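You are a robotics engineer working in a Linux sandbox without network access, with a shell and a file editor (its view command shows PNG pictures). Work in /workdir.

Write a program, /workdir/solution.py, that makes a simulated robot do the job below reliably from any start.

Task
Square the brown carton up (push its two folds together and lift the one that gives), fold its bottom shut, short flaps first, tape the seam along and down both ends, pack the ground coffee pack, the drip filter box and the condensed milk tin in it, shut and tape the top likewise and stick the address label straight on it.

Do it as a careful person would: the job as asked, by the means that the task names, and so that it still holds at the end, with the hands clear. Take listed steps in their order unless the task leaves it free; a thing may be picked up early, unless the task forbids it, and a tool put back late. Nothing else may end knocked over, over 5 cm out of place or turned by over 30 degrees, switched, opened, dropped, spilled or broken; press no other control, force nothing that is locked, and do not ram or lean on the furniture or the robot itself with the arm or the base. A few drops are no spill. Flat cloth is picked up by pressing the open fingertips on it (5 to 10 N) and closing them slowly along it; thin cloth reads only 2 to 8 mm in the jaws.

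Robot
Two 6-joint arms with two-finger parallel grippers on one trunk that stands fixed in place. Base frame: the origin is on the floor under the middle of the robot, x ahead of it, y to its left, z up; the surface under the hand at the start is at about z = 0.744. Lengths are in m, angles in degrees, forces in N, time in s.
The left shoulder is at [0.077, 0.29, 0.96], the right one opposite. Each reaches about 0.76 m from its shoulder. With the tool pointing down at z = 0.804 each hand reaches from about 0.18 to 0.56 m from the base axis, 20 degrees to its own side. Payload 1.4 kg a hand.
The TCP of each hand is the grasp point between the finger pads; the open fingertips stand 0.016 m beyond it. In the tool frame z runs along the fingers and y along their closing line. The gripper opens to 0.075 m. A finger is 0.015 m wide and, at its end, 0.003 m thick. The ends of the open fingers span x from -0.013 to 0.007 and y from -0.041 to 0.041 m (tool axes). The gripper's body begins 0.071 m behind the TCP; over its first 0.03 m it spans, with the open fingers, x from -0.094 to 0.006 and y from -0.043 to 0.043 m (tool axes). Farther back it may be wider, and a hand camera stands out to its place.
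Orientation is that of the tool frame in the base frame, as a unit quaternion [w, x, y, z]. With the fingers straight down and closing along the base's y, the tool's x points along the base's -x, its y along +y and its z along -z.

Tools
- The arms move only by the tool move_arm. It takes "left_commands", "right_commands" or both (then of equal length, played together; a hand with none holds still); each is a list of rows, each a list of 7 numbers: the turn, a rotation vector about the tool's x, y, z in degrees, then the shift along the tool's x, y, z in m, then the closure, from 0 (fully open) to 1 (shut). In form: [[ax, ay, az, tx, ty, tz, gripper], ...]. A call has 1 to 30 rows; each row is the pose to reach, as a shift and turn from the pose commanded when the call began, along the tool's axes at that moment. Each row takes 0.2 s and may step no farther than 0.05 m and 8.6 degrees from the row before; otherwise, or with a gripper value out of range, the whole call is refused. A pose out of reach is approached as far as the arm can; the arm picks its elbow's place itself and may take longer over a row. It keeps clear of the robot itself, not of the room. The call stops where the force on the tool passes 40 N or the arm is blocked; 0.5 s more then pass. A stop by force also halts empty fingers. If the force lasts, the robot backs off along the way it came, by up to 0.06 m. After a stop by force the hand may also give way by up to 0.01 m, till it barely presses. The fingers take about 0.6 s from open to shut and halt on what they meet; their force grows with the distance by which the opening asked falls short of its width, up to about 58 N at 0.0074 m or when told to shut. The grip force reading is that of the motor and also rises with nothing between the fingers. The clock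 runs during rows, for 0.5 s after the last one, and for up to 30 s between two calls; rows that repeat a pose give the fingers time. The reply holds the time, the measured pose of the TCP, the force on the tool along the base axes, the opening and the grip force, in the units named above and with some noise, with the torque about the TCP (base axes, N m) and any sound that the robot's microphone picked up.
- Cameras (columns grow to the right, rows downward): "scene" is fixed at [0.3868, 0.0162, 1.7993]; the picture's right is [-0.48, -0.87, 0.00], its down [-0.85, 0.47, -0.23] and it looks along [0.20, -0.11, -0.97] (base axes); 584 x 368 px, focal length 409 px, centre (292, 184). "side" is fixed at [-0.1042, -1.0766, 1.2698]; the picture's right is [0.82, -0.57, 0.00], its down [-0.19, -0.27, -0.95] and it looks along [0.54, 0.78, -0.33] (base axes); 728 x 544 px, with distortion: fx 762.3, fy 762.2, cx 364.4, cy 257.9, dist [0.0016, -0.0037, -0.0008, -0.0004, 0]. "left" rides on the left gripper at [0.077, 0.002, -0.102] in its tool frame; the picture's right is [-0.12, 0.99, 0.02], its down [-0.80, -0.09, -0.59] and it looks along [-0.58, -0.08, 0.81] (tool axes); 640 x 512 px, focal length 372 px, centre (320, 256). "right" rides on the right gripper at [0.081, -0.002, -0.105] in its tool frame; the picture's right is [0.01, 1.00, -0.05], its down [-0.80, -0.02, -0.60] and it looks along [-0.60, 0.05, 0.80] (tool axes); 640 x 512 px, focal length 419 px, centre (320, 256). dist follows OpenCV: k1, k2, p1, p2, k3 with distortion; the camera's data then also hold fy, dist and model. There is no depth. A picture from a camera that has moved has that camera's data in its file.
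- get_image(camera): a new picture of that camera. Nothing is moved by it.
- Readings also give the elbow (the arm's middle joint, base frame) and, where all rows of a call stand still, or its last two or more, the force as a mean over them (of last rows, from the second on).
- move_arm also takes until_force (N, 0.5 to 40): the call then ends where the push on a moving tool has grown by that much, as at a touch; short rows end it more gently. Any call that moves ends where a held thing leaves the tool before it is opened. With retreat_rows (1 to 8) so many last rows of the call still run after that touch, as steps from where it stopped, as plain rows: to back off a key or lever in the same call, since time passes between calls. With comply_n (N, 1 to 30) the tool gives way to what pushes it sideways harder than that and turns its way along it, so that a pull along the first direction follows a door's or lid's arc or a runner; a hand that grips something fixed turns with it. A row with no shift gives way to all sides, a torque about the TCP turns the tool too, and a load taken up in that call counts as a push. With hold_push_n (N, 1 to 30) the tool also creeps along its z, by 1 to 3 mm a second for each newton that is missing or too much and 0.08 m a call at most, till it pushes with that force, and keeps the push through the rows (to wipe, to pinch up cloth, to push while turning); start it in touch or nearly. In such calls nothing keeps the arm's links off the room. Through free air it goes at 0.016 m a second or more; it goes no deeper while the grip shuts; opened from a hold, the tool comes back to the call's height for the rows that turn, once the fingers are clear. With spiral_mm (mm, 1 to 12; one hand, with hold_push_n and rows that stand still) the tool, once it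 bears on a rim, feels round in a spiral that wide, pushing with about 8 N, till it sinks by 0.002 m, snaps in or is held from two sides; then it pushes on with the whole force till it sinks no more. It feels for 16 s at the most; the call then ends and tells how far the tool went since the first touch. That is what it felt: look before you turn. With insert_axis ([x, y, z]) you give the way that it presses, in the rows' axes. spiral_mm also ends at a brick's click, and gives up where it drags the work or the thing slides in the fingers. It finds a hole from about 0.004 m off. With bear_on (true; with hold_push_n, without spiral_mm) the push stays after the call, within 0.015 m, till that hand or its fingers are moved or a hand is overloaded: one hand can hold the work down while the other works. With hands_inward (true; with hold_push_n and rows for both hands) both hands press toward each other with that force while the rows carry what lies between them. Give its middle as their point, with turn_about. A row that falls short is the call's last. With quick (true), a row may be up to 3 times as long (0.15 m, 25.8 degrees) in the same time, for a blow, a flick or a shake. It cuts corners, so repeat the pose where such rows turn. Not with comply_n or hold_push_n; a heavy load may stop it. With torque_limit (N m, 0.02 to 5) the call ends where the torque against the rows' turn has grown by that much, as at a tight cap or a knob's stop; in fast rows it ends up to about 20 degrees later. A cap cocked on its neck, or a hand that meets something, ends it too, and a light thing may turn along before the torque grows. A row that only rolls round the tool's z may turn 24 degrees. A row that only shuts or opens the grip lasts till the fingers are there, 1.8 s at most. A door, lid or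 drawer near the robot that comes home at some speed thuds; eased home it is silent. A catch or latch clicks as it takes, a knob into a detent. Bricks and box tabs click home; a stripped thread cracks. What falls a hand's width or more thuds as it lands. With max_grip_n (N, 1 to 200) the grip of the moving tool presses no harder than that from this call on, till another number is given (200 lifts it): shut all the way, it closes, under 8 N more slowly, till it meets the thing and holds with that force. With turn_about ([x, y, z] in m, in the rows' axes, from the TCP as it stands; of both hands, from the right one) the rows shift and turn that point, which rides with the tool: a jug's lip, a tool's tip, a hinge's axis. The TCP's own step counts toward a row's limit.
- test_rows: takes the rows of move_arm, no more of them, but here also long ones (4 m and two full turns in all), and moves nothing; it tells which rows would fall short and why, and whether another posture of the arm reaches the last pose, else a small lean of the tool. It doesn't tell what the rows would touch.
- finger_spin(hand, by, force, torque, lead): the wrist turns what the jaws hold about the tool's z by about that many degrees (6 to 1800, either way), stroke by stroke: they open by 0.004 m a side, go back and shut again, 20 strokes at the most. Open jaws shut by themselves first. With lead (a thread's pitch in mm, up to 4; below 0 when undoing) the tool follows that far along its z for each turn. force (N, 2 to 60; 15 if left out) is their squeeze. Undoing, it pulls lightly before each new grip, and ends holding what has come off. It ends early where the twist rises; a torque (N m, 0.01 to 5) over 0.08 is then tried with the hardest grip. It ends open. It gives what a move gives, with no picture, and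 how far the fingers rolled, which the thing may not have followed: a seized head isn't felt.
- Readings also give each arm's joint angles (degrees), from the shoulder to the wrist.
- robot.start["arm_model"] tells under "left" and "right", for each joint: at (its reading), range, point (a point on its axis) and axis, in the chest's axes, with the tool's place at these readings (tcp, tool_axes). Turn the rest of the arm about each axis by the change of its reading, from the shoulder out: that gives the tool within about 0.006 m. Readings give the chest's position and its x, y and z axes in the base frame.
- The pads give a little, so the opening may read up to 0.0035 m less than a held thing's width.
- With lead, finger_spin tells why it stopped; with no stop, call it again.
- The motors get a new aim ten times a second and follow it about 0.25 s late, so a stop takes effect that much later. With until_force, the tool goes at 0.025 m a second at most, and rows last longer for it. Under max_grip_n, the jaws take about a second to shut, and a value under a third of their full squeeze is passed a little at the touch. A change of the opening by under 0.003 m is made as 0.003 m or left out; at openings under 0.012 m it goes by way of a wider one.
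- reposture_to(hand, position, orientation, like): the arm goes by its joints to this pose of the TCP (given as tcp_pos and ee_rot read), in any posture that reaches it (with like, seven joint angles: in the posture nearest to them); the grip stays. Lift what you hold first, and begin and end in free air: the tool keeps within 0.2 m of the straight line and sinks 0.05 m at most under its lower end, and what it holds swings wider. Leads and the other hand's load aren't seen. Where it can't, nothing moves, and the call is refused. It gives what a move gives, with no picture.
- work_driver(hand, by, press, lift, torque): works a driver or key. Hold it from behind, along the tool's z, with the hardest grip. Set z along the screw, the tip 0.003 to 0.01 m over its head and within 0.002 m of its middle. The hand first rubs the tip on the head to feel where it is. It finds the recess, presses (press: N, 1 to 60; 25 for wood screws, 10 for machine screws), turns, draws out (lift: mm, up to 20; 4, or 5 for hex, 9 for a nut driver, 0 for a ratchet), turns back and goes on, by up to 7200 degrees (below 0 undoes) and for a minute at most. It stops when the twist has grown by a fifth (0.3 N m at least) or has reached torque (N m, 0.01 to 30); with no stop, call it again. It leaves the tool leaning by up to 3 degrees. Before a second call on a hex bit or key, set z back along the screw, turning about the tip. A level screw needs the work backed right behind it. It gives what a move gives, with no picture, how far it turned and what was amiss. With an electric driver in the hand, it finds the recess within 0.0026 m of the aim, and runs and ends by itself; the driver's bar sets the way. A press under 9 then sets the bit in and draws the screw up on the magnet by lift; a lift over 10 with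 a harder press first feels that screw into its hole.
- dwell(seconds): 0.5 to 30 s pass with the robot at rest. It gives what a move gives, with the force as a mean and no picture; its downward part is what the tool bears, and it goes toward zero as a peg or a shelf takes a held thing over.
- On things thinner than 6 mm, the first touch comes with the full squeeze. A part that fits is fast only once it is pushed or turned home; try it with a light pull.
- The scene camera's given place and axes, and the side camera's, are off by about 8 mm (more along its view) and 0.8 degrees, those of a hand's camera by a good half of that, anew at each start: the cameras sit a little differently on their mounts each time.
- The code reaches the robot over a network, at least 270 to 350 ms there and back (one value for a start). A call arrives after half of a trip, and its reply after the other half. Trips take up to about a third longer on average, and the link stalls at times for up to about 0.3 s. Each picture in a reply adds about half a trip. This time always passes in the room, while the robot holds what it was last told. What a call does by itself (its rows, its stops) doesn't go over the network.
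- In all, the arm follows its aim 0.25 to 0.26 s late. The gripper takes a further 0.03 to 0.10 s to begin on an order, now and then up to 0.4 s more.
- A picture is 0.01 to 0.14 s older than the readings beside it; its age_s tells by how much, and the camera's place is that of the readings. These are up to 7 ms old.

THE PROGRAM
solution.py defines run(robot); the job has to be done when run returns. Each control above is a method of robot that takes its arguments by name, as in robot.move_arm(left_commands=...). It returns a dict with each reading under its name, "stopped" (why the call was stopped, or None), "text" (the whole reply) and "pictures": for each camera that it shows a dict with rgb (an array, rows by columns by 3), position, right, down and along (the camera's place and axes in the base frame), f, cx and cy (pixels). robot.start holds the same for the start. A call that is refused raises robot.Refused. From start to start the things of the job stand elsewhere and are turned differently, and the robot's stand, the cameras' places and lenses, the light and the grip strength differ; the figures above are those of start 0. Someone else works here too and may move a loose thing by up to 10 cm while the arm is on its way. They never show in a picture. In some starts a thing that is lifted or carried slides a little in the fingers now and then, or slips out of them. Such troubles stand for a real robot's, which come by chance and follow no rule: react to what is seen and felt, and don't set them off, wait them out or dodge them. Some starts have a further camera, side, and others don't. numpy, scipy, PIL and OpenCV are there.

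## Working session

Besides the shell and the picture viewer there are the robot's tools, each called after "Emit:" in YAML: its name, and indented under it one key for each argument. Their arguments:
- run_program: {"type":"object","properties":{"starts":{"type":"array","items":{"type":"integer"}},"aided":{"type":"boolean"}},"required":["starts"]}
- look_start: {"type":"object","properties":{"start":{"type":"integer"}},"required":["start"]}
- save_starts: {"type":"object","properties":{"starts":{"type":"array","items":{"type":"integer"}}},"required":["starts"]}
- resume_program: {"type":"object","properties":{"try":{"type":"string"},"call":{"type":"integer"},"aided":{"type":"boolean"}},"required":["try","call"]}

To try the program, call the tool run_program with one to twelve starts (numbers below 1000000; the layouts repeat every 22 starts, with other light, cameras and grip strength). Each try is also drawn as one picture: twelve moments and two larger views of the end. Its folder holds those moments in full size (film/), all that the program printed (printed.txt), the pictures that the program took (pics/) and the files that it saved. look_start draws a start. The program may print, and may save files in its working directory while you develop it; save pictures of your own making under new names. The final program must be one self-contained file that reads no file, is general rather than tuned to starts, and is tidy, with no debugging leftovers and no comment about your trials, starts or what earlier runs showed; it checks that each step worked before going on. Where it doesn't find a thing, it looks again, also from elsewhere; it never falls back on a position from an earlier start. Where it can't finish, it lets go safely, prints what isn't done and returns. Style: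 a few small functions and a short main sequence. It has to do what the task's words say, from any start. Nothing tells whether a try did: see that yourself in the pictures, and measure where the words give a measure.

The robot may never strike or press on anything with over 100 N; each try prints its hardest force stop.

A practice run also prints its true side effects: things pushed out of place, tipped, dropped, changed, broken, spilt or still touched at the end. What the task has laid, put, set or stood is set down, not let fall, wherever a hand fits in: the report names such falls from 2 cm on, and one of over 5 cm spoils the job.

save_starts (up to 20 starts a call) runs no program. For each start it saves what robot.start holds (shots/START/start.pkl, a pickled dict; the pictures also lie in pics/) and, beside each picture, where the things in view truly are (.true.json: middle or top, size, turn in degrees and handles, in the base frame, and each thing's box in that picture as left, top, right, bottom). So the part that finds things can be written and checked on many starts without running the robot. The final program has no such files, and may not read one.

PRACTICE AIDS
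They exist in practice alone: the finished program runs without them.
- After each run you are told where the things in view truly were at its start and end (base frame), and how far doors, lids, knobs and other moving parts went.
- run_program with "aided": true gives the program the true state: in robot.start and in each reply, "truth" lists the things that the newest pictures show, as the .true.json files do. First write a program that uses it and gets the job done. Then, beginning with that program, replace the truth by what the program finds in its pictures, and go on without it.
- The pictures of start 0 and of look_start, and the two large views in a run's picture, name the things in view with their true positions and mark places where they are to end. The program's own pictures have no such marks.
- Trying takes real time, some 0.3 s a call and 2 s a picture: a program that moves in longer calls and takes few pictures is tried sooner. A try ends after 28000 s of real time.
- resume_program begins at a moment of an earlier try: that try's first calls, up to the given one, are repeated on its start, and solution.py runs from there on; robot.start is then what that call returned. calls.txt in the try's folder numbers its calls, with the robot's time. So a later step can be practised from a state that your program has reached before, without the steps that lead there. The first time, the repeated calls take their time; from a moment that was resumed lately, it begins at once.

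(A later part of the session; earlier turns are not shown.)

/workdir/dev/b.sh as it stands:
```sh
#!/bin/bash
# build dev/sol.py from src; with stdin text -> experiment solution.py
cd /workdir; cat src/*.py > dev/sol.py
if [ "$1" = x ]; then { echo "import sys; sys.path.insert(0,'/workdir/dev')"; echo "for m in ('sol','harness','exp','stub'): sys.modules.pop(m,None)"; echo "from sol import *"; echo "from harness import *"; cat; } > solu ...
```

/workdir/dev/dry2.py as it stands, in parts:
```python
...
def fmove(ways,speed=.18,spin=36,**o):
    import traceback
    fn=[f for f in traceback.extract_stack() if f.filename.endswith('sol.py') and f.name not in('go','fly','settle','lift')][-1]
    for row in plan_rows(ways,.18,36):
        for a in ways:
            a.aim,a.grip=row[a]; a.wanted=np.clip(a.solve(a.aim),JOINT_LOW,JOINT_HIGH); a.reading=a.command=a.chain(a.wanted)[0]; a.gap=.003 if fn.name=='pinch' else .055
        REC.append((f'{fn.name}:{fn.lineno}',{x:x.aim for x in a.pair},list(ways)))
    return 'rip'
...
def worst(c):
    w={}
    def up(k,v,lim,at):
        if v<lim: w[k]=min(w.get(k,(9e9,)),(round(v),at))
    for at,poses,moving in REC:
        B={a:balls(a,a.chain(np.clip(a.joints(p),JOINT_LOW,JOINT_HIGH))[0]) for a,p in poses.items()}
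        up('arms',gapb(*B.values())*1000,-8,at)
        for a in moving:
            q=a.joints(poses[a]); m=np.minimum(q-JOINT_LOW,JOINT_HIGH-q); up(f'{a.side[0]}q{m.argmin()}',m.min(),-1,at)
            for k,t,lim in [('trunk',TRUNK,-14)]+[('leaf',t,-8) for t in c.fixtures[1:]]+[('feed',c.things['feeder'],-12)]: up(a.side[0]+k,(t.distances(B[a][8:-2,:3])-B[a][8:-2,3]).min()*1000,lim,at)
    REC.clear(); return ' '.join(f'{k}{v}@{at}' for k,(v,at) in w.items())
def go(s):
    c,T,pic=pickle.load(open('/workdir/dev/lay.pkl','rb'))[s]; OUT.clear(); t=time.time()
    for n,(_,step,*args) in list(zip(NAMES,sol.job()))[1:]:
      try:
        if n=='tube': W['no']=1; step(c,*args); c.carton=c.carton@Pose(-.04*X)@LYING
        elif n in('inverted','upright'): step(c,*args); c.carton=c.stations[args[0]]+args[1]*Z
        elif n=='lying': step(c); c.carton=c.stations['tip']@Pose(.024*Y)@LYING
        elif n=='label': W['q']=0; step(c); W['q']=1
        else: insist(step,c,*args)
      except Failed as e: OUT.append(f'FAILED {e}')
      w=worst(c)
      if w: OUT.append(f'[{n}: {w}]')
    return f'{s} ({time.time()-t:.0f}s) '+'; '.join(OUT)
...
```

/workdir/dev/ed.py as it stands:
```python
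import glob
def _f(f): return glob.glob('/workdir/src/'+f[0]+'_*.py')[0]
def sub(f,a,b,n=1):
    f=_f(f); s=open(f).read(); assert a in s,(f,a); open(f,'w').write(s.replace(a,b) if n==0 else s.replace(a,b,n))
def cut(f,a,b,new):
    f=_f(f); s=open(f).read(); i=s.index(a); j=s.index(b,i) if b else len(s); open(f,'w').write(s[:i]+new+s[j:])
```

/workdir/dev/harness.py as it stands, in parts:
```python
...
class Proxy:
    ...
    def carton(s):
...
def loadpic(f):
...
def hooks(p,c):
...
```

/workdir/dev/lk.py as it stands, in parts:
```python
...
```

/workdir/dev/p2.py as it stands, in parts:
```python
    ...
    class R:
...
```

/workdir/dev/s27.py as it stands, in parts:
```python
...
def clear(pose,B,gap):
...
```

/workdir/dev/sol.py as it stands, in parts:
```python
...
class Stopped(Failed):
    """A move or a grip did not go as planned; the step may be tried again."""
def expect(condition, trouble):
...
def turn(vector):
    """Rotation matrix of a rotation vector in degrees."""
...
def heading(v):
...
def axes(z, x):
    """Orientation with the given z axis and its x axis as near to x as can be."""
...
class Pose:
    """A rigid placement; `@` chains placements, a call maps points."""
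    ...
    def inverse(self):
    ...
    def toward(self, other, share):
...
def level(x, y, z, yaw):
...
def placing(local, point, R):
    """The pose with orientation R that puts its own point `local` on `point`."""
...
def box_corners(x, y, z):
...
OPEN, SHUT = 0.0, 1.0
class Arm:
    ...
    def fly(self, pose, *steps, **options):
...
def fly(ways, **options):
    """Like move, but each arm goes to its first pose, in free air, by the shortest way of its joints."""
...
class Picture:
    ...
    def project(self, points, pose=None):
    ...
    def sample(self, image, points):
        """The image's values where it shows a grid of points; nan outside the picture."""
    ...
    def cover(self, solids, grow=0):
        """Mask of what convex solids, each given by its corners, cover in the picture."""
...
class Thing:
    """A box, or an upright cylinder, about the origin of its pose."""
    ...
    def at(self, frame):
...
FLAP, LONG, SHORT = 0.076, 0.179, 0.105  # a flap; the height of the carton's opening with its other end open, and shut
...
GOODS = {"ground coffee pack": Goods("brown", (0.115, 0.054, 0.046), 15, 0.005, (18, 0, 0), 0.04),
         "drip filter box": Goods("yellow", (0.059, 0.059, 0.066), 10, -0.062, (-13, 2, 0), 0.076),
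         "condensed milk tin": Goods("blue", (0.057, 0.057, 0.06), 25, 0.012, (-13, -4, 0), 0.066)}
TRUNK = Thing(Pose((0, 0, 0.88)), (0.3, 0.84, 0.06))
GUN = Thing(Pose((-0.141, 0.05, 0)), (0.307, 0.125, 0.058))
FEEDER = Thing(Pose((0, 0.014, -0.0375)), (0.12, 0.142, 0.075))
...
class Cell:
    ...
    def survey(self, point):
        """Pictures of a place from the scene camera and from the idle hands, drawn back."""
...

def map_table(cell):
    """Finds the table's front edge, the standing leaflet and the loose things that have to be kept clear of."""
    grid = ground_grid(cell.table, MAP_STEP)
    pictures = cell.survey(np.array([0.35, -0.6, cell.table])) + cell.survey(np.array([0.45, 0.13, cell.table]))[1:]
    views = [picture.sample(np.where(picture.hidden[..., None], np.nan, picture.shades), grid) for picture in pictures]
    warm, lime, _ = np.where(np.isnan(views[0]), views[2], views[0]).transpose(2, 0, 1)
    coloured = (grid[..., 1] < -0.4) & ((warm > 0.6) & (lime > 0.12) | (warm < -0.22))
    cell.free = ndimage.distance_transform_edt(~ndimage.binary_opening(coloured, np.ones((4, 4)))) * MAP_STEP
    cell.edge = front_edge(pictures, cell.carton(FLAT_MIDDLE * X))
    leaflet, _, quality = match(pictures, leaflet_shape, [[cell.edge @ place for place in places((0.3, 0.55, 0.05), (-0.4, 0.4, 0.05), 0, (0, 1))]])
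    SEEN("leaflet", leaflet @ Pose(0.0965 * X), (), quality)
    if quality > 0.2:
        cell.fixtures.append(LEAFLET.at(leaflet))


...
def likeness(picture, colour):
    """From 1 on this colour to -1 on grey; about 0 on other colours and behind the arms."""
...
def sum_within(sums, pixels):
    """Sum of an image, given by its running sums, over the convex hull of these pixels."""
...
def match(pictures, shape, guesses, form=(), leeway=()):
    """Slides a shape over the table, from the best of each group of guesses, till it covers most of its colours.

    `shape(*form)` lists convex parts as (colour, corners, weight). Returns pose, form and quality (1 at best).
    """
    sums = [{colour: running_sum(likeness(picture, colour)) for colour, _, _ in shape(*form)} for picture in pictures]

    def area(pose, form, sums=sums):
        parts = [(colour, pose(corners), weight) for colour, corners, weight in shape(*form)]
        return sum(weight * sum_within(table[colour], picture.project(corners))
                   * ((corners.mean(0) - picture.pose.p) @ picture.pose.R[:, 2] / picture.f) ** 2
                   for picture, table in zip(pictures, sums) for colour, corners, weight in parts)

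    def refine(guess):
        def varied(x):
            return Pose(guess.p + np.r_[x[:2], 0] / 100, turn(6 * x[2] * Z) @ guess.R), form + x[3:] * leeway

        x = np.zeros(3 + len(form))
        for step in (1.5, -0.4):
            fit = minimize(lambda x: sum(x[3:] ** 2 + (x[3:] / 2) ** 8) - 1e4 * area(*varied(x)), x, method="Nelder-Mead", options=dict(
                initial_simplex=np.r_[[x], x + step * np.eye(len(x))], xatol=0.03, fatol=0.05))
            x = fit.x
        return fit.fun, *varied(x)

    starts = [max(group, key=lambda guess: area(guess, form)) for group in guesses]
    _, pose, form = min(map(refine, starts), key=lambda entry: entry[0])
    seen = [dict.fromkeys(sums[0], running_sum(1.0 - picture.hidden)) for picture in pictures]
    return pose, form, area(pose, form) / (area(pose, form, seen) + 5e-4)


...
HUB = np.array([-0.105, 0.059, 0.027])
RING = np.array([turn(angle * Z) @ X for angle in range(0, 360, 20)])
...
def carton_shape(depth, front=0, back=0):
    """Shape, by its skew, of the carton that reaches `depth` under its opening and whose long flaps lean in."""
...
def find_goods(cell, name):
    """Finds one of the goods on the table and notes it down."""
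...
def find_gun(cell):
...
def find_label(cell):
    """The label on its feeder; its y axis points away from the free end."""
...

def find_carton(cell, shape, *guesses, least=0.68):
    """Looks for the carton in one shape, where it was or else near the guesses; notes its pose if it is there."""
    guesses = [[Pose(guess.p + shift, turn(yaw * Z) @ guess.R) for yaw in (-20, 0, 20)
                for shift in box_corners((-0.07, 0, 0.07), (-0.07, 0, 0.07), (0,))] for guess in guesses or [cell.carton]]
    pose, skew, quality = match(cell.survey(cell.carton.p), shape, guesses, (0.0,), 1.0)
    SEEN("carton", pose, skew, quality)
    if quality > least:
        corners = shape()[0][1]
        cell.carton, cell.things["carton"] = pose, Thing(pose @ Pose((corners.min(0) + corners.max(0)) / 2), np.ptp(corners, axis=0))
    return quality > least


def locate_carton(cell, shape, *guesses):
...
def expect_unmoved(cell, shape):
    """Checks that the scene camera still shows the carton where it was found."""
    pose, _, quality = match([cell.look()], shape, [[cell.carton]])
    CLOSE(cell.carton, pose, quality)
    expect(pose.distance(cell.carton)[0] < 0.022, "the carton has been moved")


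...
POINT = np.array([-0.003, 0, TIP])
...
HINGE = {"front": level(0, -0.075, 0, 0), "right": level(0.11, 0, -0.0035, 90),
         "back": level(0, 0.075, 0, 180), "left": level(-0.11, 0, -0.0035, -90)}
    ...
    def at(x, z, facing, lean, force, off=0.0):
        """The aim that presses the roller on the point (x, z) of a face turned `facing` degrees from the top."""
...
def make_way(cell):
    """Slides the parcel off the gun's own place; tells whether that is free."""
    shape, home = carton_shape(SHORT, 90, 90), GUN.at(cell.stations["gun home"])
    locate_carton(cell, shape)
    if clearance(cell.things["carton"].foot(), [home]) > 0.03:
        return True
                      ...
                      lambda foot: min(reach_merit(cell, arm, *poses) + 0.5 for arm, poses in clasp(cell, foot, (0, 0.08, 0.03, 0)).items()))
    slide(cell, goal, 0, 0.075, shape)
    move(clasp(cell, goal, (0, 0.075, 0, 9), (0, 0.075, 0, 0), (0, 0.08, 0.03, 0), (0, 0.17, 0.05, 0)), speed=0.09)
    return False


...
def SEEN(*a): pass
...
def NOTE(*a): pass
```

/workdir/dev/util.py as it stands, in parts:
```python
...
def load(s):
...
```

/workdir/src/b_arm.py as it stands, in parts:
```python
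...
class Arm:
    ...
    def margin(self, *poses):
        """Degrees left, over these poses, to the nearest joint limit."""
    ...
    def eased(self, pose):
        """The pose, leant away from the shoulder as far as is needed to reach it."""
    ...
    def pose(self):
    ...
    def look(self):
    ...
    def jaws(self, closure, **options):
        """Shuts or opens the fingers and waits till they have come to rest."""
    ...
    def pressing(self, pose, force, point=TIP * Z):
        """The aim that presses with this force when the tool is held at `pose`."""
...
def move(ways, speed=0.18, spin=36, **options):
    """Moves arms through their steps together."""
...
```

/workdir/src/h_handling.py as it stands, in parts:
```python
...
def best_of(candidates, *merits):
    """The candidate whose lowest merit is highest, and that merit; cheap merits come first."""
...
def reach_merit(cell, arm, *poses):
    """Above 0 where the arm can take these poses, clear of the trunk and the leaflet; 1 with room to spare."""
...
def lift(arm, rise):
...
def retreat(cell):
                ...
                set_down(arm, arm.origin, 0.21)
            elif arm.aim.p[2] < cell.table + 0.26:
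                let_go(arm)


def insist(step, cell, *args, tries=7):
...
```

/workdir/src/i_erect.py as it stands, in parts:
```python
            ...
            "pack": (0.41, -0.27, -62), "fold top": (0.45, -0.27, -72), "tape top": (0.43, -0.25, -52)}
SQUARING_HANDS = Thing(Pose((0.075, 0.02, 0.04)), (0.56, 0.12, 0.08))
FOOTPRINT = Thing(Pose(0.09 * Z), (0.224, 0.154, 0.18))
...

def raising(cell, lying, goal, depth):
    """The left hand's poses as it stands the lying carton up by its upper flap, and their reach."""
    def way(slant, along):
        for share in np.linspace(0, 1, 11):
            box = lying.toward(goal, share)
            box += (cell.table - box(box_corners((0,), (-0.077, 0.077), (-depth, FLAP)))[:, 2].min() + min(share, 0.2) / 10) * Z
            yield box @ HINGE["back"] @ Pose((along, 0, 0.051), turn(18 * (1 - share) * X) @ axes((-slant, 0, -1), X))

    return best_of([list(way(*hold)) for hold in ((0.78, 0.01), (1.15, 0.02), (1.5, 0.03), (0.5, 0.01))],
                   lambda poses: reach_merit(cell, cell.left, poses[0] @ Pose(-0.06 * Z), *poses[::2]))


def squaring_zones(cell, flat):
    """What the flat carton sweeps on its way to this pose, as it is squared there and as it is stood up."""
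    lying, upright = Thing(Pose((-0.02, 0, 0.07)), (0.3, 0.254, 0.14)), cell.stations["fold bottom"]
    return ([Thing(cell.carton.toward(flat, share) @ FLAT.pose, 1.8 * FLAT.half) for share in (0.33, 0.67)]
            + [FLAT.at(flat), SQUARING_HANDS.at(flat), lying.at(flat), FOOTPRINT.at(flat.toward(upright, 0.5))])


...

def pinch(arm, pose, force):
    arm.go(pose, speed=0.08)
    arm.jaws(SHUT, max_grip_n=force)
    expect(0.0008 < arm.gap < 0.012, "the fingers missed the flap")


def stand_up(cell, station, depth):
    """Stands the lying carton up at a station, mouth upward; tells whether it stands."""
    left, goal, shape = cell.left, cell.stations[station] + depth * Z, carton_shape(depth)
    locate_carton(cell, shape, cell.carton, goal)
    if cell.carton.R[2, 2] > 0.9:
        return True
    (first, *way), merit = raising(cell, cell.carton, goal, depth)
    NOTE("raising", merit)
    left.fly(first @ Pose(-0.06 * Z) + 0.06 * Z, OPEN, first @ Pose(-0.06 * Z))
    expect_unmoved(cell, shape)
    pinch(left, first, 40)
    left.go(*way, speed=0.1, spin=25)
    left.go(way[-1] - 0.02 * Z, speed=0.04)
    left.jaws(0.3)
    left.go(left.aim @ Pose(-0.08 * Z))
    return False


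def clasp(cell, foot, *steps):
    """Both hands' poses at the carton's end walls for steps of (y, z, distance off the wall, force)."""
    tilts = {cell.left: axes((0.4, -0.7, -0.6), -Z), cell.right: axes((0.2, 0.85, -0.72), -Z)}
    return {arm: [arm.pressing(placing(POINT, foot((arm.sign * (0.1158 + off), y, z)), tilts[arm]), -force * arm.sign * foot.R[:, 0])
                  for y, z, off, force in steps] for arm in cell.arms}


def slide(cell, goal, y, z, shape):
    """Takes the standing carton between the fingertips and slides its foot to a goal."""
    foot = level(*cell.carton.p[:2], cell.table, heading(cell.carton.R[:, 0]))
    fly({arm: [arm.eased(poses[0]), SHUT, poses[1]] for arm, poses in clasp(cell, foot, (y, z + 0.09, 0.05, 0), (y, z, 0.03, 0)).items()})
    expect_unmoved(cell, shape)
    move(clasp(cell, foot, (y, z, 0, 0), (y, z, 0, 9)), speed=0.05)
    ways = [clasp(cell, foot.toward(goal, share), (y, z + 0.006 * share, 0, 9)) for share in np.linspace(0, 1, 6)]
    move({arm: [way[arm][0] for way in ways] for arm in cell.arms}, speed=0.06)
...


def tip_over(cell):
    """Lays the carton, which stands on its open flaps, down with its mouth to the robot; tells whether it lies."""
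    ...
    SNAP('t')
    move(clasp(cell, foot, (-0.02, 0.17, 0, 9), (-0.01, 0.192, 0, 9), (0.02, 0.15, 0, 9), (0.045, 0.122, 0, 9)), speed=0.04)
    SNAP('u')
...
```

```bash
cd /workdir/dev; python3 lk.py 380 card:073_start32/230 card:073_start32/231 card:073_start32/242 card:073_start32/243; cd ..; grep -B1 -h 'NOTE press' runs/07[23]_*/log.txt | grep -E 'SEEN|NOTE' | cut -c1-62 | paste - - | head -30
```

```text
  SEEN carton 425,-216 -52 -1 q=0.94 err 2,6,2/-2 [353,-268,87	  NOTE press [-41.  18.  -6.]
  SEEN carton 425,-250 -51 -1 q=0.96 err -2,1,2/0 [479,-205,79	  NOTE press [-37.  16.  -6.]
  SEEN carton 429,-215 -53 -1 q=0.94 err 3,4,2/-1 [358,-282,85	  NOTE press [-37.   8.  -4.]
  SEEN carton 438,-215 -51 0 q=0.94 err 2,6,2/-2 [368,-268,863	  NOTE press [-41.   2.  -5.]
  SEEN carton 434,-213 -53 0 q=0.94 err 2,3,2/-2 [376,-259,872	  NOTE press [-38.   4.  -5.]
  SEEN carton 446,-257 -54 -1 q=0.94 err -1,0,2/1 [514,-212,79	  NOTE press [-51.  -1.  -5.]
  SEEN carton 442,-210 -53 0 q=0.96 err 3,5,3/-3 [389,-247,862	  NOTE press [-41.   2.  -5.]
  SEEN carton 438,-244 -54 -1 q=0.96 err 0,1,2/0 [511,-186,788	  NOTE press [-41.   9.  -5.]
  SEEN carton 477,-224 -64 0 q=0.90 err 10,20,2/-9 [400,-275,8	  NOTE press [-72. -32.  -5.]
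  SEEN carton 458,-197 -62 0 q=0.89 err 11,20,2/-8 [381,-248,8	  NOTE press [-40. -25.  -2.]
  SEEN carton 406,-162 -55 -1 q=0.94 err 4,4,2/0 [345,-211,862	  NOTE press [-36.  -4.  -2.]
  SEEN carton 434,-216 -51 -1 q=0.95 err 2,3,2/0 [378,-265,874	  NOTE press [-41.   7.  -6.]
  SEEN carton 435,-250 -52 -1 q=0.95 err -1,0,2/0 [503,-205,80	  NOTE press [-38.   8.  -6.]
```

View /workdir/pics/m.png

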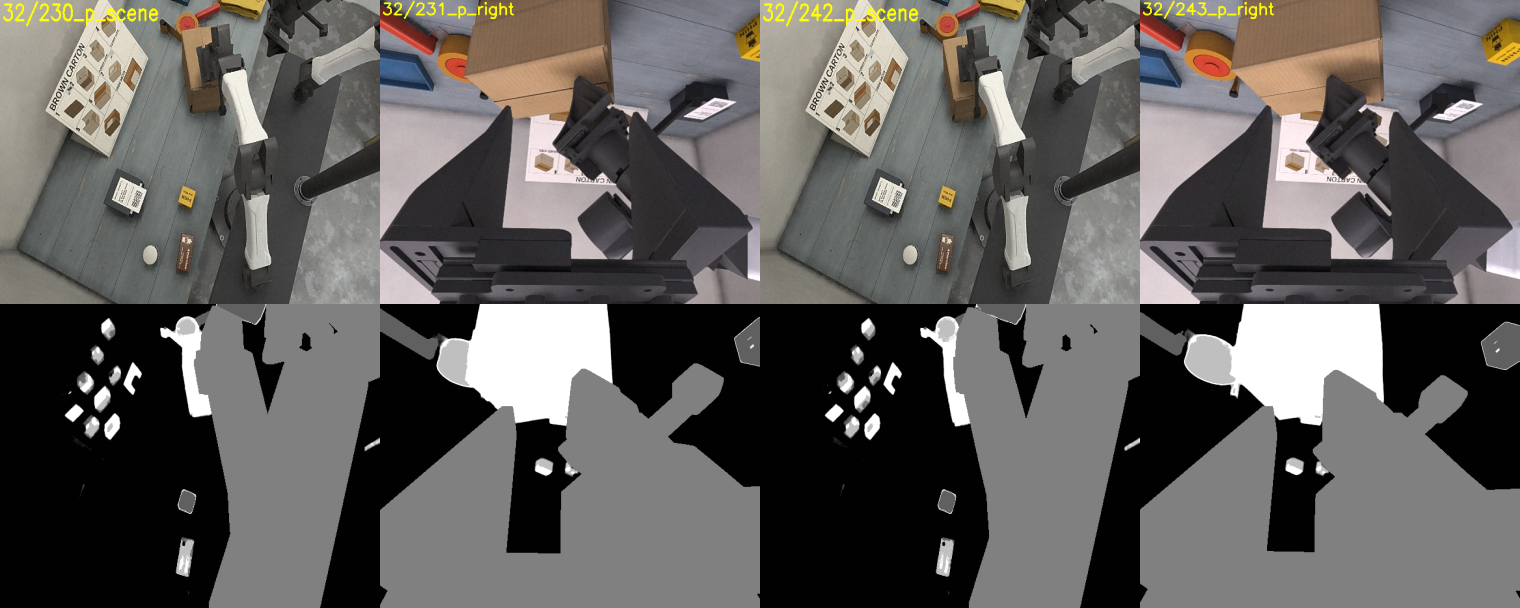

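```bash
cd /workdir
cat > dev/wall.py <<'E'
from p2 import *
for run in sorted(glob.glob('/workdir/runs/07[23]_*')+glob.glob('/workdir/runs/063_*')):
    n=int([l for l in open(run+'/log.txt') if 'MARK cal' in l][0].split()[-1])
    fs=[f for f in sorted(glob.glob(run+'/[0-9]*.pkl')) if n<int(f.split('/')[-1][:3])<=n+8]
    c=pickle.loads(pickle.load(open(run+'/st/state_seen.pkl','rb'))['cell'])
    pics=[loadpic(f)[0] for f in fs]; pics=[pics[0]]+pics[-2:]
    grid=np.mgrid[0.02:0.5:0.01,0.4:0.85:0.02,0:1].T[0]
    V=[p.sample(np.where(p.hidden,np.nan,p.shades[...,0]),c.edge(grid)) for p in pics]
    print(run[-7:],' '.join('  .' if np.isnan(v) else f'{v*100:3.0f}' for v in np.nanmedian(np.hstack(V),1)))
E
cd dev; python3 wall.py
```

```text
start38   5   6   1  -0  -0  -0  -0  -1  -1  -1  -1  -1   4  13  14  14  14  14  14  14  14  15  14
start39  -0   0  -0  -0  -0  -0  -0   0  -0  -0  12  13  13  13  14  14  13  13  13  13  14  14  14
start40   0   1   1   1   0  -0  -0  -1  -1  -0  -0  -0   3  15  16  16  16  17  17  17  17  17  17
start42  -0   0   0   0  -0  -0  -0  -0  -1  -0  -0  -1   2  13  15  15  16  16  16  16  16  16  17
start43   0  -0  -0  -1  -0  -1  -1  -1  -1  -0   1   8  11  11  11  12  12  12  12  12  12  12  12
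start69  -1  -1  -0  -0  -1  -1  -1  -1  -1  -1  -1  -1  -1   0  12  12  13  13  13  13  13  13  13
_start0   0   0  -0  -1  -0  -0  -1  -0  -0  -0   0  10  11  12  12  12  12  12  12  12  12  13  13
_start1   1   2   1   0  -0  -0  -0  -0  -1  -0   0   0   1  18  18  18  18  18  18  18  18  18  18
start11  -1  -1  -1  -1  -1  -1  -1  -1  -1  -1  -1  -1  11  13  13  13  13  14  14  14  14  14  14
start12  -1  -2  -2  -3  -3  -3  -3  -2  12  13  13  13  13  13  14  14  13  13  13  13  13  13  13Traceback (most recent call last):
  File "/workdir/dev/wall.py", line 5, in <module>
    c=pickle.loads(pickle.load(open(run+'/st/state_seen.pkl','rb'))['cell'])
                               ~~~~^^^^^^^^^^^^^^^^^^^^^^^^^^^^^^^
FileNotFoundError: [Errno 2] No such file or directory: '/workdir/runs/072_start3/st/state_seen.pkl'
```

```bash
cd /workdir/dev; python3 - <<'E'
from ed import *
sub('i','''    tilts = {cell.left: axes((0.4, -0.7, -0.6), -Z), cell.right: axes((0.2, 0.85, -0.72), -Z)}
    return {arm: [arm.pressing(placing(POINT, foot((arm.sign * (0.1158 + off), y, z)), tilts[arm]), -force * arm.sign * foot.R[:, 0])
                  for y, z, off, force in steps] for arm in cell.arms}
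''','''    return {arm: [arm.pressing(placing(POINT, foot((arm.sign * (0.1158 + off), y, z)), axes((0.2, 0.6 * arm.sign, -1), -X)),
                               -force * arm.sign * foot.R[:, 0]) for y, z, off, force in steps] for arm in cell.arms}
''')
sub('i','(y, z, 0, 9))','(y, z, 0, SQUEEZE))'); sub('i','share, 0, 9))','share, 0, SQUEEZE))')
sub('i','''clasp(cell, foot, (-0.02, 0.17, 0, 9), (-0.01, 0.192, 0, 9), (0.02, 0.15, 0, 9), (0.045, 0.122, 0, 9))''',
 '''clasp(cell, foot, *[(y, z, 0, SQUEEZE) for y, z in ((-0.02, 0.17), (-0.01, 0.192), (0.02, 0.15), (0.045, 0.122))])''')
sub('i','SQUARING_HANDS =','SQUEEZE = 12  # N, between the hands\nSQUARING_HANDS =')
cut('i','def pinch(','def clasp','''def pinch(arm, pose, force):
    """Goes to a pose and shuts the fingers on a flap; if they miss it, they come out the way they went in."""
    start, closure = arm.aim, arm.grip
    arm.go(pose, speed=0.08)
    arm.jaws(SHUT, max_grip_n=force)
    if not 0.0008 < arm.gap < 0.012:
        arm.jaws(closure)
        arm.go(start, speed=0.1)
        raise Stopped("the fingers missed the flap")


def stand_up(cell, station, depth):
    """Stands the lying carton up at a station, mouth upward; tells whether it stands."""
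    left, goal, shape = cell.left, cell.stations[station] + depth * Z, carton_shape(depth)
    locate_carton(cell, shape, cell.carton, goal)
    if cell.carton.R[2, 2] > 0.9:
        return True
    (before, first, *way), merit = raising(cell, cell.carton, goal, depth)
    NOTE("raising", merit)
    if merit < -0.5:
        shove(cell, cell.stations["tip"] @ Pose(-0.03 * Y), 0.05, shape)
        return False
    left.fly(before + 0.06 * Z, OPEN, before)
    expect_unmoved(cell, shape)
    pinch(left, first, 40)
    left.go(*way, speed=0.1, spin=25)
    left.go(way[-1] - 0.02 * Z, speed=0.04)
    left.jaws(0.3)
    left.go(left.aim @ Pose(-0.08 * Z))
    return False


''')
cut('i','def raising(','def squaring_zones','''def raising(cell, lying, goal, depth):
    """The left hand's poses as it comes to the lying carton's upper flap and stands it up, and their reach."""
    def way(slant, along):
        for share in np.linspace(0, 1, 11):
            box = lying.toward(goal, share)
            box += (cell.table - box(box_corners((0,), (-0.077, 0.077), (-depth, FLAP)))[:, 2].min() + min(share, 0.2) / 10) * Z
            hold = box @ HINGE["back"] @ Pose((along, 0, 0.051), turn(18 * (1 - share) * X) @ axes((-slant, 0, -1), X))
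            if not share:
                yield hold + 0.066 * box.R[:, 2]
            yield hold

    return best_of([list(way(*hold)) for hold in ((0.78, 0.01), (1.15, 0.02), (1.5, 0.03), (0.5, 0.01))],
                   lambda poses: reach_merit(cell, cell.left, poses[0], *poses[1::2]))


''')
sub('i','''def tip_over(''','''def shove(cell, goal, y, shape):
    """Slides the carton, clasped at its own y, to a goal and lets go of it."""
    slide(cell, goal, y, 0.075, shape)
    move(clasp(cell, goal, (y, 0.075, 0, SQUEEZE), (y, 0.075, 0, 0), (y, 0.08, 0.03, 0), (y, 0.19, 0.05, 0)), speed=0.09)


def tip_over(''')
sub('i','''"""Takes the standing carton between the fingertips and slides its foot to a goal."""
    foot = level(*cell.carton.p[:2], cell.table, heading(cell.carton.R[:, 0]))
    fly({arm: [arm.eased(poses[0]), SHUT, poses[1]] for arm, poses in clasp(cell, foot, (y, z + 0.09, 0.05, 0), (y, z, 0.03, 0)).items()})
''','''"""Takes the carton between the fingertips and slides its foot to a goal."""
    foot = level(*cell.carton.p[:2], cell.table, heading(cell.carton.R[:, 0]))
    coming = clasp(cell, foot, (y, z + 0.09, 0.05, 0), (y, z, 0.03, 0))
    expect(all(arm.margin(beside) > -15 for arm, (_, beside) in coming.items()), "the carton is out of reach")
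    fly({arm: [arm.eased(above), SHUT, beside] for arm, (above, beside) in coming.items()})
''')
sub('n','''    slide(cell, goal, 0, 0.075, shape)
    move(clasp(cell, goal, (0, 0.075, 0, 9), (0, 0.075, 0, 0), (0, 0.08, 0.03, 0), (0, 0.17, 0.05, 0)), speed=0.09)
''','''    shove(cell, goal, 0, shape)
''')
sub('f','''def map_table(cell):
    """Finds the table's front edge, the standing leaflet and the loose things that have to be kept clear of."""''','''def side_wall(pictures, edge):
    """The wall at the table's left end, where the table gives way to a warmer grey."""
    grid = np.mgrid[0.02:0.5:0.01, 0.46:0.86:0.01, 0:1].T[0]
    warmth = np.nanmedian(np.hstack([picture.sample(np.where(picture.hidden, np.nan, picture.shades[..., 0]), edge(grid))
                                     for picture in pictures]), 1)
    return WALL.at(edge @ Pose(grid[np.nan_to_num(warmth[4:] - warmth[:-4]).argmax() + 1, 0, 1] * Y))


def map_table(cell):
    """Finds the table's front edge, the wall, the leaflet and the loose things that have to be kept clear of."""''')
sub('f','''    leaflet, _, quality =''','''    cell.fixtures = [TRUNK, side_wall(pictures, cell.edge)]
    leaflet, _, quality =''')
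sub('e','GUN = Thing','WALL = Thing(Pose((0.2, 0.25, 0.5)), (2, 0.5, 2))\nGUN = Thing')
sub('g','''    pose, skew, quality = match(cell.survey(cell.carton.p), shape, guesses, (0.0,), 1.0)''','''    pose, skew, quality = match(without_gun(cell, cell.survey(cell.carton.p)), shape, guesses, (0.0,), 1.0)''')
sub('g','''match([cell.look()], shape, [[cell.carton]])''','''match(without_gun(cell, [cell.look()]), shape, [[cell.carton]])''')
sub('g','''def find_carton(''','''def without_gun(cell, pictures):
    """The pictures with the gun's tape, which looks like card, masked."""
    gun = cell.things["gun"].pose @ GUN.pose.inverse()
    roll = (RING[:, None] * 0.058 + [HUB, HUB * [1, 1, -1]]).reshape(-1, 3)
    for picture in pictures:
        picture.hidden |= picture.cover([gun(roll), gun(box_corners((-0.06, 0.02), (-0.015, 0.05), (-0.025, 0.025)))])
    return pictures


def find_carton(''')
sub('h','''            elif arm.aim.p[2] < cell.table + 0.26:
''','''            elif arm.aim.p[2] < cell.table + 0.26:
                if arm is cell.left and cell.slant["front"] > 50:
                    lift(arm, 0.07)  # straight up, or the rising flaps would take the carton along
''')
s=open('dry2.py').read()
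s=s.replace("('go','fly','settle','lift')","('go','fly','settle','lift','jaws')")
s=s.replace("OUT.clear(); t=time.time()","OUT.clear(); t=time.time()\n    c.fixtures.append(WALL.at(c.edge@Pose([.61,.65,.64,.67,.65,.65,.58,.72,.7,.68,.54,.63,.55,.63,.68,.62,.65,.59,.65,.59,.65,.61][s%22]*Y-.01*Y)))")
s=s.replace("[('leaf',t,-8) for t in c.fixtures[1:]]","[('wall' if t.half[0]>.5 else 'leaf',t,-8) for t in c.fixtures[1:]]")
open('dry2.py','w').write(s)
E
./b.sh; cat > t1.py <<'E'
from p2 import *
for run,ns in (('073_start32',(230,231)),('073_start32',(242,243))):
    L=[loadpic(glob.glob(f'/workdir/runs/{run}/{n}_*.pkl')[0]) for n in ns]; c=L[-1][1]; c.survey=lambda p:[l[0] for l in L]
    find_carton(c,carton_shape(LONG,90,90)); print(I(c.carton.p*1000),heading(c.carton.R[:,0]))
E
python3 t1.py; time OMP_NUM_THREADS=1 python3 dry2.py
```

```text
477,-222,916 -62.45562644669841
446,-197,916 -56.45385725961116
0 (18s) rest 550,-550,30 m0.67; flat 430,-120,-104 m0.32; drip:l460,250,-40; [inverted: lq3-2@stand_up:1394]; [bottom: rq3-2@fold_short_flaps:1496 lq2-13@press_shut:1567]; raising -0.03; grou:l435,0,100; drip:l435,0,20; cond:l435,-25,0
1 (19s) rest 550,-550,30 m0.75; flat 450,-140,-96 m0.21; grou:l435,175,80; cond:l485,275,60; raising 0.22; [bottom: rq3-1@fold_short_flaps:1496 lq2-8@press_shut:1567]; raising -0.08; grou:l435,25,-60; drip:l435,-25,40; cond:l410,0,0
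2 (20s) rest 575,-500,40 m0.69; flat 470,-180,-96 m0.00; [tube: lq2-10@square_up:1328]; raising 0.12; raising -0.31; [upright: ltrunk-17@stand_up:1394]; grou:l385,-50,40; drip:l360,100,160; cond:l360,-25,0; slide 400,-140,-100
3 (21s) rest 550,-525,30 m0.64; flat 490,-80,-88 m0.15; raising 0.15; [inverted: lq2-18@stand_up:1397]; [bottom: rq3-1@fold_short_flaps:1496 lq2-5@press_shut:1567]; raising -0.13; grou:l385,-50,40; [coffee: lq3-17@let_go:1074]; [drip: arms-28@stow:1695]; cond:l335,25,0; STOP ('shut_and_tape', Stopped('the left short flap jams')); STOP ('shut_and_tape', Stopped('the left short flap jams')); STOP ('shut_and_tape', Stopped('the left short flap jams')); STOP ('shut_and_tape', Stopped('the left short flap jams')); STOP ('shut_and_tape', Stopped('the left short flap jams')); STOP ('shut_and_tape', Stopped('the left short flap jams')); STOP ('shut_and_tape', Stopped('the left short flap jams')); FAILED the left short flap jams; slide 440,-120,-100
4 (19s) rest 425,-600,10 m0.66; flat 450,-160,-96 m0.14; drip:l435,125,100; raising 0.14; [bottom: lq2-5@press_shut:1567]; raising -0.14; drip:l335,-50,40; cond:l335,-75,0
5 (18s) rest 175,-550,-20 m0.74; flat 410,-160,-104 m0.18; grou:l585,150,-20; raising 0.18; [bottom: rq3-2@fold_short_flaps:1496 lq2-14@press_shut:1567]; raising 0.06; grou:l410,-25,40; drip:l410,-50,0; cond:l410,-25,160
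6 (23s) rest 550,-525,40 m0.65; flat 490,-120,-88 m0.00; drip:l410,150,20; [tube: lfeed-30@arc:1353]; raising 0.08; [bottom: lq2-3@press_shut:1567]; raising -0.19; grou:l360,-50,20; drip:l335,-75,20; cond:l335,-75,60; slide 420,-160,-70; [way: rq3-4@slide:1415 rq2-6@slide:1415]
7 (19s) rest 550,-550,30 m0.65; flat 490,-100,-88 m0.20; grou:l460,275,-100; cond:l435,175,80; raising 0.28; [bottom: rq3-2@fold_short_flaps:1496 lq2-14@press_shut:1567]; raising 0.06; grou:l435,0,80; drip:l460,0,140; cond:l460,0,60
8 (19s) rest 550,-600,20 m-0.11; flat 450,-180,-96 m0.21; drip:l660,175,60; raising 0.21; [bottom: rq3-1@fold_short_flaps:1496 lq2-8@press_shut:1567]; raising -0.08; grou:l460,-25,120; drip:l435,-50,20; cond:l435,-25,60
9 (21s) rest 550,-550,30 m0.59; flat 470,-140,-96 m0.10; [room: rq2-15@let_go:1074]; raising 0.10; [bottom: lq2-2@press_shut:1567 rq3-4@pick:1052 rq2-14@pick:1052]; raising -0.23; [upright: ltrunk-15@stand_up:1394]; grou:l385,-50,60; [coffee: rq3-2@pick:1052]; drip:l385,-25,40; cond:l385,-50,0; [top: rq3-4@pick:1052 rq2-14@pick:1052]; slide 420,-100,-100; [way: rq3-4@slide:1415 rq2-4@slide:1415]; [home: rq2-13@pick:1052]
10 (25s) rest 600,-400,60 m0.16; flat 450,0,-112 m0.06; drip:l335,225,60; [room: rq2-14@set_down:1085]; [tube: lq3-2@square_up:1328 lq2-6@square_up:1328]; raising 0.06; [bottom: rq2-14@pick:1052]; raising -0.30; [upright: ltrunk-17@stand_up:1394]; grou:l360,-50,20; drip:l335,-50,0; cond:l335,-25,80; [top: rq2-14@fetch_gun:1654]; slide 460,-80,-100; [way: rq3-5@slide:1415 rq2-10@slide:1415]; [home: rq2-14@pick:1052]
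11 (21s) rest 450,-600,20 m0.59; flat 450,-20,-112 m0.08; grou:l560,275,80; drip:l435,250,-120; raising 0.19; raising -0.44; [upright: ltrunk-21@stand_up:1394]; grou:l435,-25,60; drip:l410,-25,40; cond:l410,-50,40; slide 420,-140,-90
12 (22s) rest 175,-525,20 m0.72; flat 450,-40,-112 m0.03; grou:l585,225,40; drip:l660,150,140; cond:r685,-200,140; [room: lq2-13@set_down:1083 rq2-7@let_go:1073]; [tube: lq2-8@square_up:1328]; raising 0.13; [bottom: lq2-2@press_shut:1567]; raising -0.24; [upright: ltrunk-15@stand_up:1394]; grou:l360,-50,40; [coffee: lq2-11@set_down:1083]; drip:l335,-75,60; [drip: lq2-14@set_down:1083]; cond:r360,-50,140; [tin: rq2-7@pick:1064]
13 (34s) rest 150,-625,-40 m-0.04; flat 450,-40,-112 m0.08; grou:l560,200,160; drip:l685,125,140; cond:r660,-25,-20; [room: rq2-19@let_go:1074]; [tube: lq2-8@square_up:1328]; raising 0.14; [bottom: lq2-1@press_shut:1567 rq5-3@fetch_gun:1654]; raising -0.44; [upright: ltrunk-20@stand_up:1394]; grou:l360,-50,40; drip:l360,-50,40; cond:r410,0,0; [tin: rq2-20@set_down:1083 rq3-3@pick:1052]; [top: rq5-3@let_go:1073]
14 (22s) rest 550,-575,30 m0.67; flat 450,0,-112 m0.05; grou:l460,275,60; drip:l660,225,140; [tube: lq2-13@raise_walls:1364 lq3-5@park:680]; raising 0.11; raising -0.42; [upright: ltrunk-20@stand_up:1394]; grou:l435,-25,60; drip:l435,-50,80; cond:l435,-25,160; [tin: lq2-14@set_down:1083 lq3-1@set_down:1084]
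15 (20s) rest 550,-500,40 m0.61; flat 450,-80,-112 m0.11; grou:l410,225,80; [tube: lq2-18@square_up:1328]; raising 0.11; [bottom: rq3-2@fold_short_flaps:1496 lq2-14@press_shut:1567]; raising 0.03; grou:l410,-25,60; drip:l385,-25,0; cond:l385,-50,0; [tin: lq2-5@pick:1052]; slide 420,-80,-100
16 (21s) rest 575,-500,40 m0.70; flat 450,-40,-112 m0.00; cond:l585,275,-60; [tube: lq2-7@square_up:1328 lfeed-14@arc:1353]; raising 0.05; raising -0.31; [upright: ltrunk-17@stand_up:1394]; grou:l435,-25,60; drip:l410,-25,100; cond:l410,-25,0
17 (22s) rest 450,-600,20 m0.72; flat 470,-140,-96 m0.05; drip:l485,150,0; raising 0.05; raising -0.29; [upright: ltrunk-17@stand_up:1394]; grou:l385,-50,60; drip:l385,-50,20; cond:l385,-50,20
18 (21s) rest 500,-600,30 m0.71; flat 450,-20,-112 m0.00; drip:l660,275,20; raising 0.15; raising -0.42; [upright: ltrunk-20@stand_up:1394]; grou:l385,0,80; drip:l385,-50,20; cond:l385,-50,0
19 (24s) rest 600,-475,40 m0.64; flat 430,20,-112 m0.02; drip:l535,275,80; cond:r635,-275,0; [room: rq2-18@pick:1052]; [tube: lfeed-13@arc:1353]; raising 0.29; raising -0.42; [upright: ltrunk-20@stand_up:1394]; grou:l385,0,100; drip:l385,-50,100; cond:r385,-50,0; [tin: rq2-15@set_down:1083]; slide 460,-120,-90
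20 (21s) rest 525,-525,30 m0.33; flat 430,-140,-104 m0.22; raising 0.22; [bottom: rq3-1@fold_short_flaps:1496 lq2-7@press_shut:1567]; raising -0.09; grou:l335,-25,100; drip:l335,-50,0; cond:l335,-25,0; slide 380,-140,-100
21 (20s) rest 575,-500,40 m0.70; flat 450,-160,-104 m0.06; [room: lq2-4@drag_flat:1316]; [tube: lq2-16@square_up:1328]; raising 0.06; [inverted: lq2-17@stand_up:1397]; [bottom: rq2-6@fetch_gun:1654]; raising -0.29; [upright: ltrunk-17@stand_up:1394]; grou:l410,0,60; drip:l385,-25,0; cond:l385,-25,0; slide 420,-160,-100
real	4m14.203s
user	7m46.717s
sys	0m1.271s
```

```bash
cd /workdir/dev; python3 - <<'E'
from ed import *
cut('i','def raising(','def squaring_zones','''def raising(cell, lying, goal, depth):
    """The left hand's poses as it comes to the lying carton's upper flap and stands it up, and their reach."""
    def way(slant, along):
        for share, out, dip in [(0, 0.101, 35)] + [(share, 0.051, 18 * (1 - share)) for share in np.linspace(0, 1, 11)]:
            box = lying.toward(goal, share)
            box += (cell.table - box(box_corners((0,), (-0.077, 0.077), (-depth, FLAP)))[:, 2].min() + min(share, 0.2) / 10) * Z
            yield box @ HINGE["back"] @ Pose((along, 0, out), turn(dip * X) @ axes((-slant, 0, -1), X))

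    return best_of([list(way(*hold)) for hold in ((0.78, 0.01), (1.15, 0.02), (1.5, 0.03), (0.5, 0.01))],
                   lambda poses: reach_merit(cell, cell.left, poses[0], *poses[1::2]))


''')
E
./b.sh; cat > t1.py <<'E'
from p2 import *
ims=[]
for run,ns in (('073_start32',(230,231)),):
    L=[loadpic(glob.glob(f'/workdir/runs/{run}/{n}_*.pkl')[0]) for n in ns]; c=L[-1][1]; c.survey=lambda p:[l[0] for l in L]
    sh=carton_shape(LONG,90,90); print(I(c.carton.p*1000),heading(c.carton.R[:,0])); find_carton(c,sh); print(I(c.carton.p*1000),heading(c.carton.R[:,0]))
    t=L[-1][2]['brown carton']; tr=level(t['centre'][0]-.008,t['centre'][1]+.006,c.carton.p[2],t['yaw'])@Pose(.075*Y)
    for pic,_,_ in L:
        im=np.uint8((likeness(pic,'card')[...,None]*60+60+pic.rgb[...,::-1]*.5).clip(0,255))
        for P,col in ((c.carton,(0,0,255)),(tr,(0,255,0))): cv2.polylines(im,[cv2.convexHull(np.int32(pic.project(P(sh(-1)[0][1]))))],True,col,1)
        ims.append(cv2.resize(im,(int(im.shape[1]*512/im.shape[0]),512)))
cv2.imwrite('/workdir/pics/m.png',np.hstack(ims)[:300])
E
python3 t1.py; OMP_NUM_THREADS=1 python3 dry2.py 3 11 13 14 | cut -c1-600
```

```text
441,-207,916 -49.295142855296916
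477,-222,916 -62.45562644669841
3 (19s) rest 550,-525,30 m0.64; flat 450,-80,-80 m0.58; [inverted: lq2-18@stand_up:1394]; [bottom: rq3-1@fold_short_flaps:1493 lq2-5@press_shut:1564]; grou:l385,-50,40; [coffee: lq3-17@let_go:1074]; [drip: arms-28@stow:1692]; cond:l335,25,0; STOP ('shut_and_tape', Stopped('the left short flap jams')); STOP ('shut_and_tape', Stopped('the left short flap jams')); STOP ('shut_and_tape', Stopped('the left short flap jams')); STOP ('shut_and_tape', Stopped('the left short flap jams')); STOP ('shut_and_tape', Stopped('the left short flap jams')); STOP ('shut_and_tape', Stopped('the left short flap j
11 (18s) rest 450,-600,20 m0.59; flat 410,-180,-104 m0.40; grou:l435,-50,40; drip:l410,-25,120; cond:l410,-50,40; slide 420,-140,-90
13 (27s) rest 150,-625,-40 m-0.04; flat 410,-120,-104 m0.23; grou:l535,175,80; cond:l610,150,-100; raising 0.24; [bottom: lq2-1@press_shut:1564 rq5-3@fetch_gun:1651]; grou:l360,-50,40; drip:l360,-50,40; cond:l360,-50,160; [top: rq5-3@let_go:1073]
14 (18s) rest 550,-575,30 m0.67; flat 410,-200,-104 m0.30; grou:l435,-25,60; drip:l435,-50,20; cond:l435,-25,160; [tin: lq2-14@set_down:1083 lq3-1@set_down:1084]
```

View /workdir/pics/m.png

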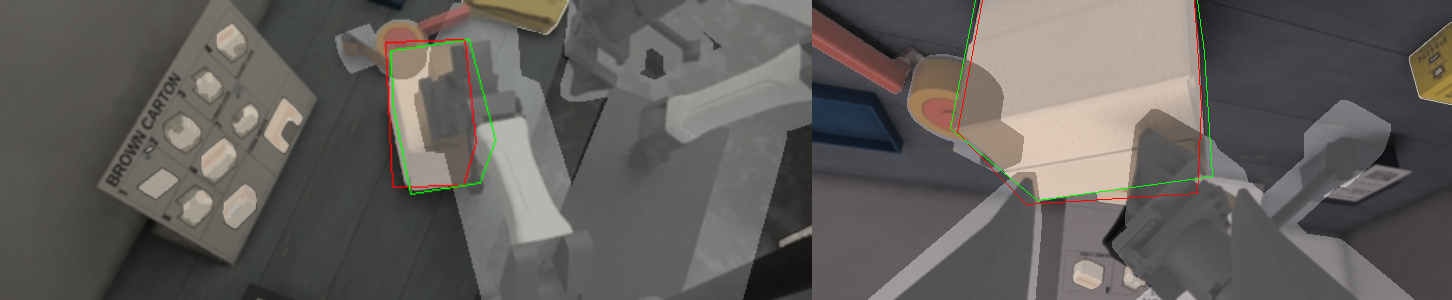

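```bash
cd /workdir/dev; cat reg.py; python3 - <<'E'
from ed import *
sub('g','''    def area(pose, form, sums=sums):
        parts = [(colour, pose(corners), weight) for colour, corners, weight in shape(*form)]
        return sum(weight * sum_within(table[colour], picture.project(corners))
                   * ((corners.mean(0) - picture.pose.p) @ picture.pose.R[:, 2] / picture.f) ** 2
                   for picture, table in zip(pictures, sums) for colour, corners, weight in parts)
''','''    def area(guess, pose, form, sums=sums):
        parts = [(colour, pose(corners), weight, guess(corners.mean(0))) for colour, corners, weight in shape(*form)]
        return sum(weight * sum_within(table[colour], picture.project(corners))
                   * ((middle - picture.pose.p) @ picture.pose.R[:, 2] / picture.f) ** 2
                   for picture, table in zip(pictures, sums) for colour, corners, weight, middle in parts)
''')
sub('g','area(*varied(x))','area(guess, *varied(x))')
sub('g','key=lambda guess: area(guess, form))','key=lambda guess: area(guess, guess, form))')
sub('g','area(pose, form) / (area(pose, form, seen) + 5e-4)','area(pose, pose, form) / (area(pose, pose, form, seen) + 5e-4)')
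E
./b.sh; python3 t1.py
```

```text
from p2 import *
import sol
for s in (2,4,6,7,8,9,10,11,12,14,15,19):
    run=sorted(glob.glob(f'/workdir/runs/061_start{s}'))[-1].split('/')[-1]
    P,cams,c,T=pics(run,'*_[ms]_*'); c.fixtures=[TRUNK]; c.things={'carton':FLAT.at(c.carton)}
    c.survey=lambda p:P[3:6] if p[1]>-.2 else P[:3]
    off=c.carton.p-flat_truth(T)[0]
    sol.SEEN=lambda *a:0; map_table(c); find_label(c)
    def seen(n,pose,f,q): print(s,n[:4],I((pose.p-T[n]['centre']-off)[:2]*1000),I((f-T[n]['size'])*1000),round(q,2),end=' | ')
    sol.SEEN=seen
    for lo in (-1.3,-1.9):
        sol.COLOURS['blue']=((-9,-9,lo),sol.COLOURS['blue'][1]); find_goods(c,'condensed milk tin')
    print()
441,-207,916 -49.295142855296916
463,-224,916 -55.7835077109541
```

```bash
cd /workdir/dev; cat > reg2.py <<'E'
"""re-fits the SEEN looks of runs; prints mean/sd/max errors old vs new"""
from p2 import *
import sol,harness,re,collections
from multiprocessing import Pool
SH={f'{"LS"[d==SHORT]}{a}/{b}':carton_shape(d,a,b) for d in (LONG,SHORT) for a,b in ((0,0),(0,36),(65,65),(90,90))}
def go(run):
    out=[]; n=0
    for l in open(run+'/log.txt'):
        if l[0]=='#': n=int(l[1:].split()[0])
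        if 'SEEN' not in l or 'err ?' in l or 'leafl' in l: continue
        fs=[]
        for k,cam in ((1,'scene'),(2,'[lr]*'),(3,'right')):
            g=glob.glob(f'{run}/{n+k:03d}_p_{cam}.pkl')
            if not g: break
            fs+=g
        if not fs: continue
        L=[loadpic(f) for f in fs]; st=pickle.load(open(f'{run}/st/state_{n+len(fs)}.pkl','rb')); c=L[-1][1]; after=pickle.loads(st['cell'])
        c.survey=lambda p:[x[0] for x in L]
        class P: T=L[-1][2]; gauge=st['gauge']; n=0; seen=collections.defaultdict(int); carton=lambda:''
        got=[]; harness.log=lambda *a:got.append(' '.join(map(str,a))); hooks(P,c)
        kind=l.split()[1]
        try:
            if kind=='carton':
                if float(re.search('q=(\S+)',l)[1])<.68: continue
                ks=[k for k,s in SH.items() if np.allclose(np.ptp(s()[0][1],axis=0),2*after.things['carton'].half)]
                if not ks: continue
                k=SH[ks[0]]()[0][1]; g=after.things['carton'].pose@Pose(-(k.min(0)+k.max(0))/2)
                find_carton(c,SH[ks[0]],g+.01*X); kind=ks[0]+('lying' if abs(g.R[2,2])<.5 else 'inv' if g.R[2,2]<0 else '')+f'_{len(fs)}'
            elif kind=='red': find_gun(c)
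            elif kind=='addres': find_label(c)
            else: find_goods(c,[k for k in GOODS if k.startswith(kind)][0])
        except Failed: continue
        e=lambda s:[int(x) for x in re.split('[,/]',re.search(r'err (\S+)',s)[1])]+[100*float(re.search('q=(\S+)',s)[1])]
        out.append((kind,e(l),e(got[0]),run[-7:]+f'#{n}'))
    return out
if __name__=='__main__':
    R=sum(Pool(2).map(go,sorted(glob.glob(f'/workdir/runs/{sys.argv[1]}'))),[])
    for k in sorted({r[0] for r in R}):
        rs=[r for r in R if r[0]==k]; print(k,len(rs),*[f'| mean {I(np.mean(a,0))} sd {I(np.std(a,0))} max {I(np.abs(a).max(0)[:-1])} minq {a[:,-1].min():.0f}' for a in (np.array([r[i] for r in rs]) for i in (1,2))],max(rs,key=lambda r:max(map(abs,r[2][:2])))[3])
E
time OMP_NUM_THREADS=1 python3 reg2.py '073_*' 2>&1 | grep -v Warn
```

```text
  if float(re.search('q=(\S+)',l)[1])<.68: continue
  e=lambda s:[int(x) for x in re.split('[,/]',re.search(r'err (\S+)',s)[1])]+[100*float(re.search('q=(\S+)',s)[1])]
multiprocessing.pool.RemoteTraceback: 
"""
Traceback (most recent call last):
  File "/workdir/dev/reg2.py", line 20, in go
    got=[]; harness.log=lambda *a:got.append(' '.join(map(str,a))); hooks(P,c)
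                                                                    ~~~~~^^^^^
  File "/workdir/dev/harness.py", line 100, in hooks
    sol.SEEN=seen; sol.SNAP=p.snap; sol.MARK=p.mark
                            ^^^^^^
AttributeError: type object 'P' has no attribute 'snap'
"""

The above exception was the direct cause of the following exception:

Traceback (most recent call last):
  File "/workdir/dev/reg2.py", line 37, in <module>
    R=sum(Pool(2).map(go,sorted(glob.glob(f'/workdir/runs/{sys.argv[1]}'))),[])
          ~~~~~~~~~~~^^^^^^^^^^^^^^^^^^^^^^^^^^^^^^^^^^^^^^^^^^^^^^^^^^^^^^
AttributeError: type object 'P' has no attribute 'snap'
real	0m0.483s
user	0m0.475s
sys	0m0.111s
```

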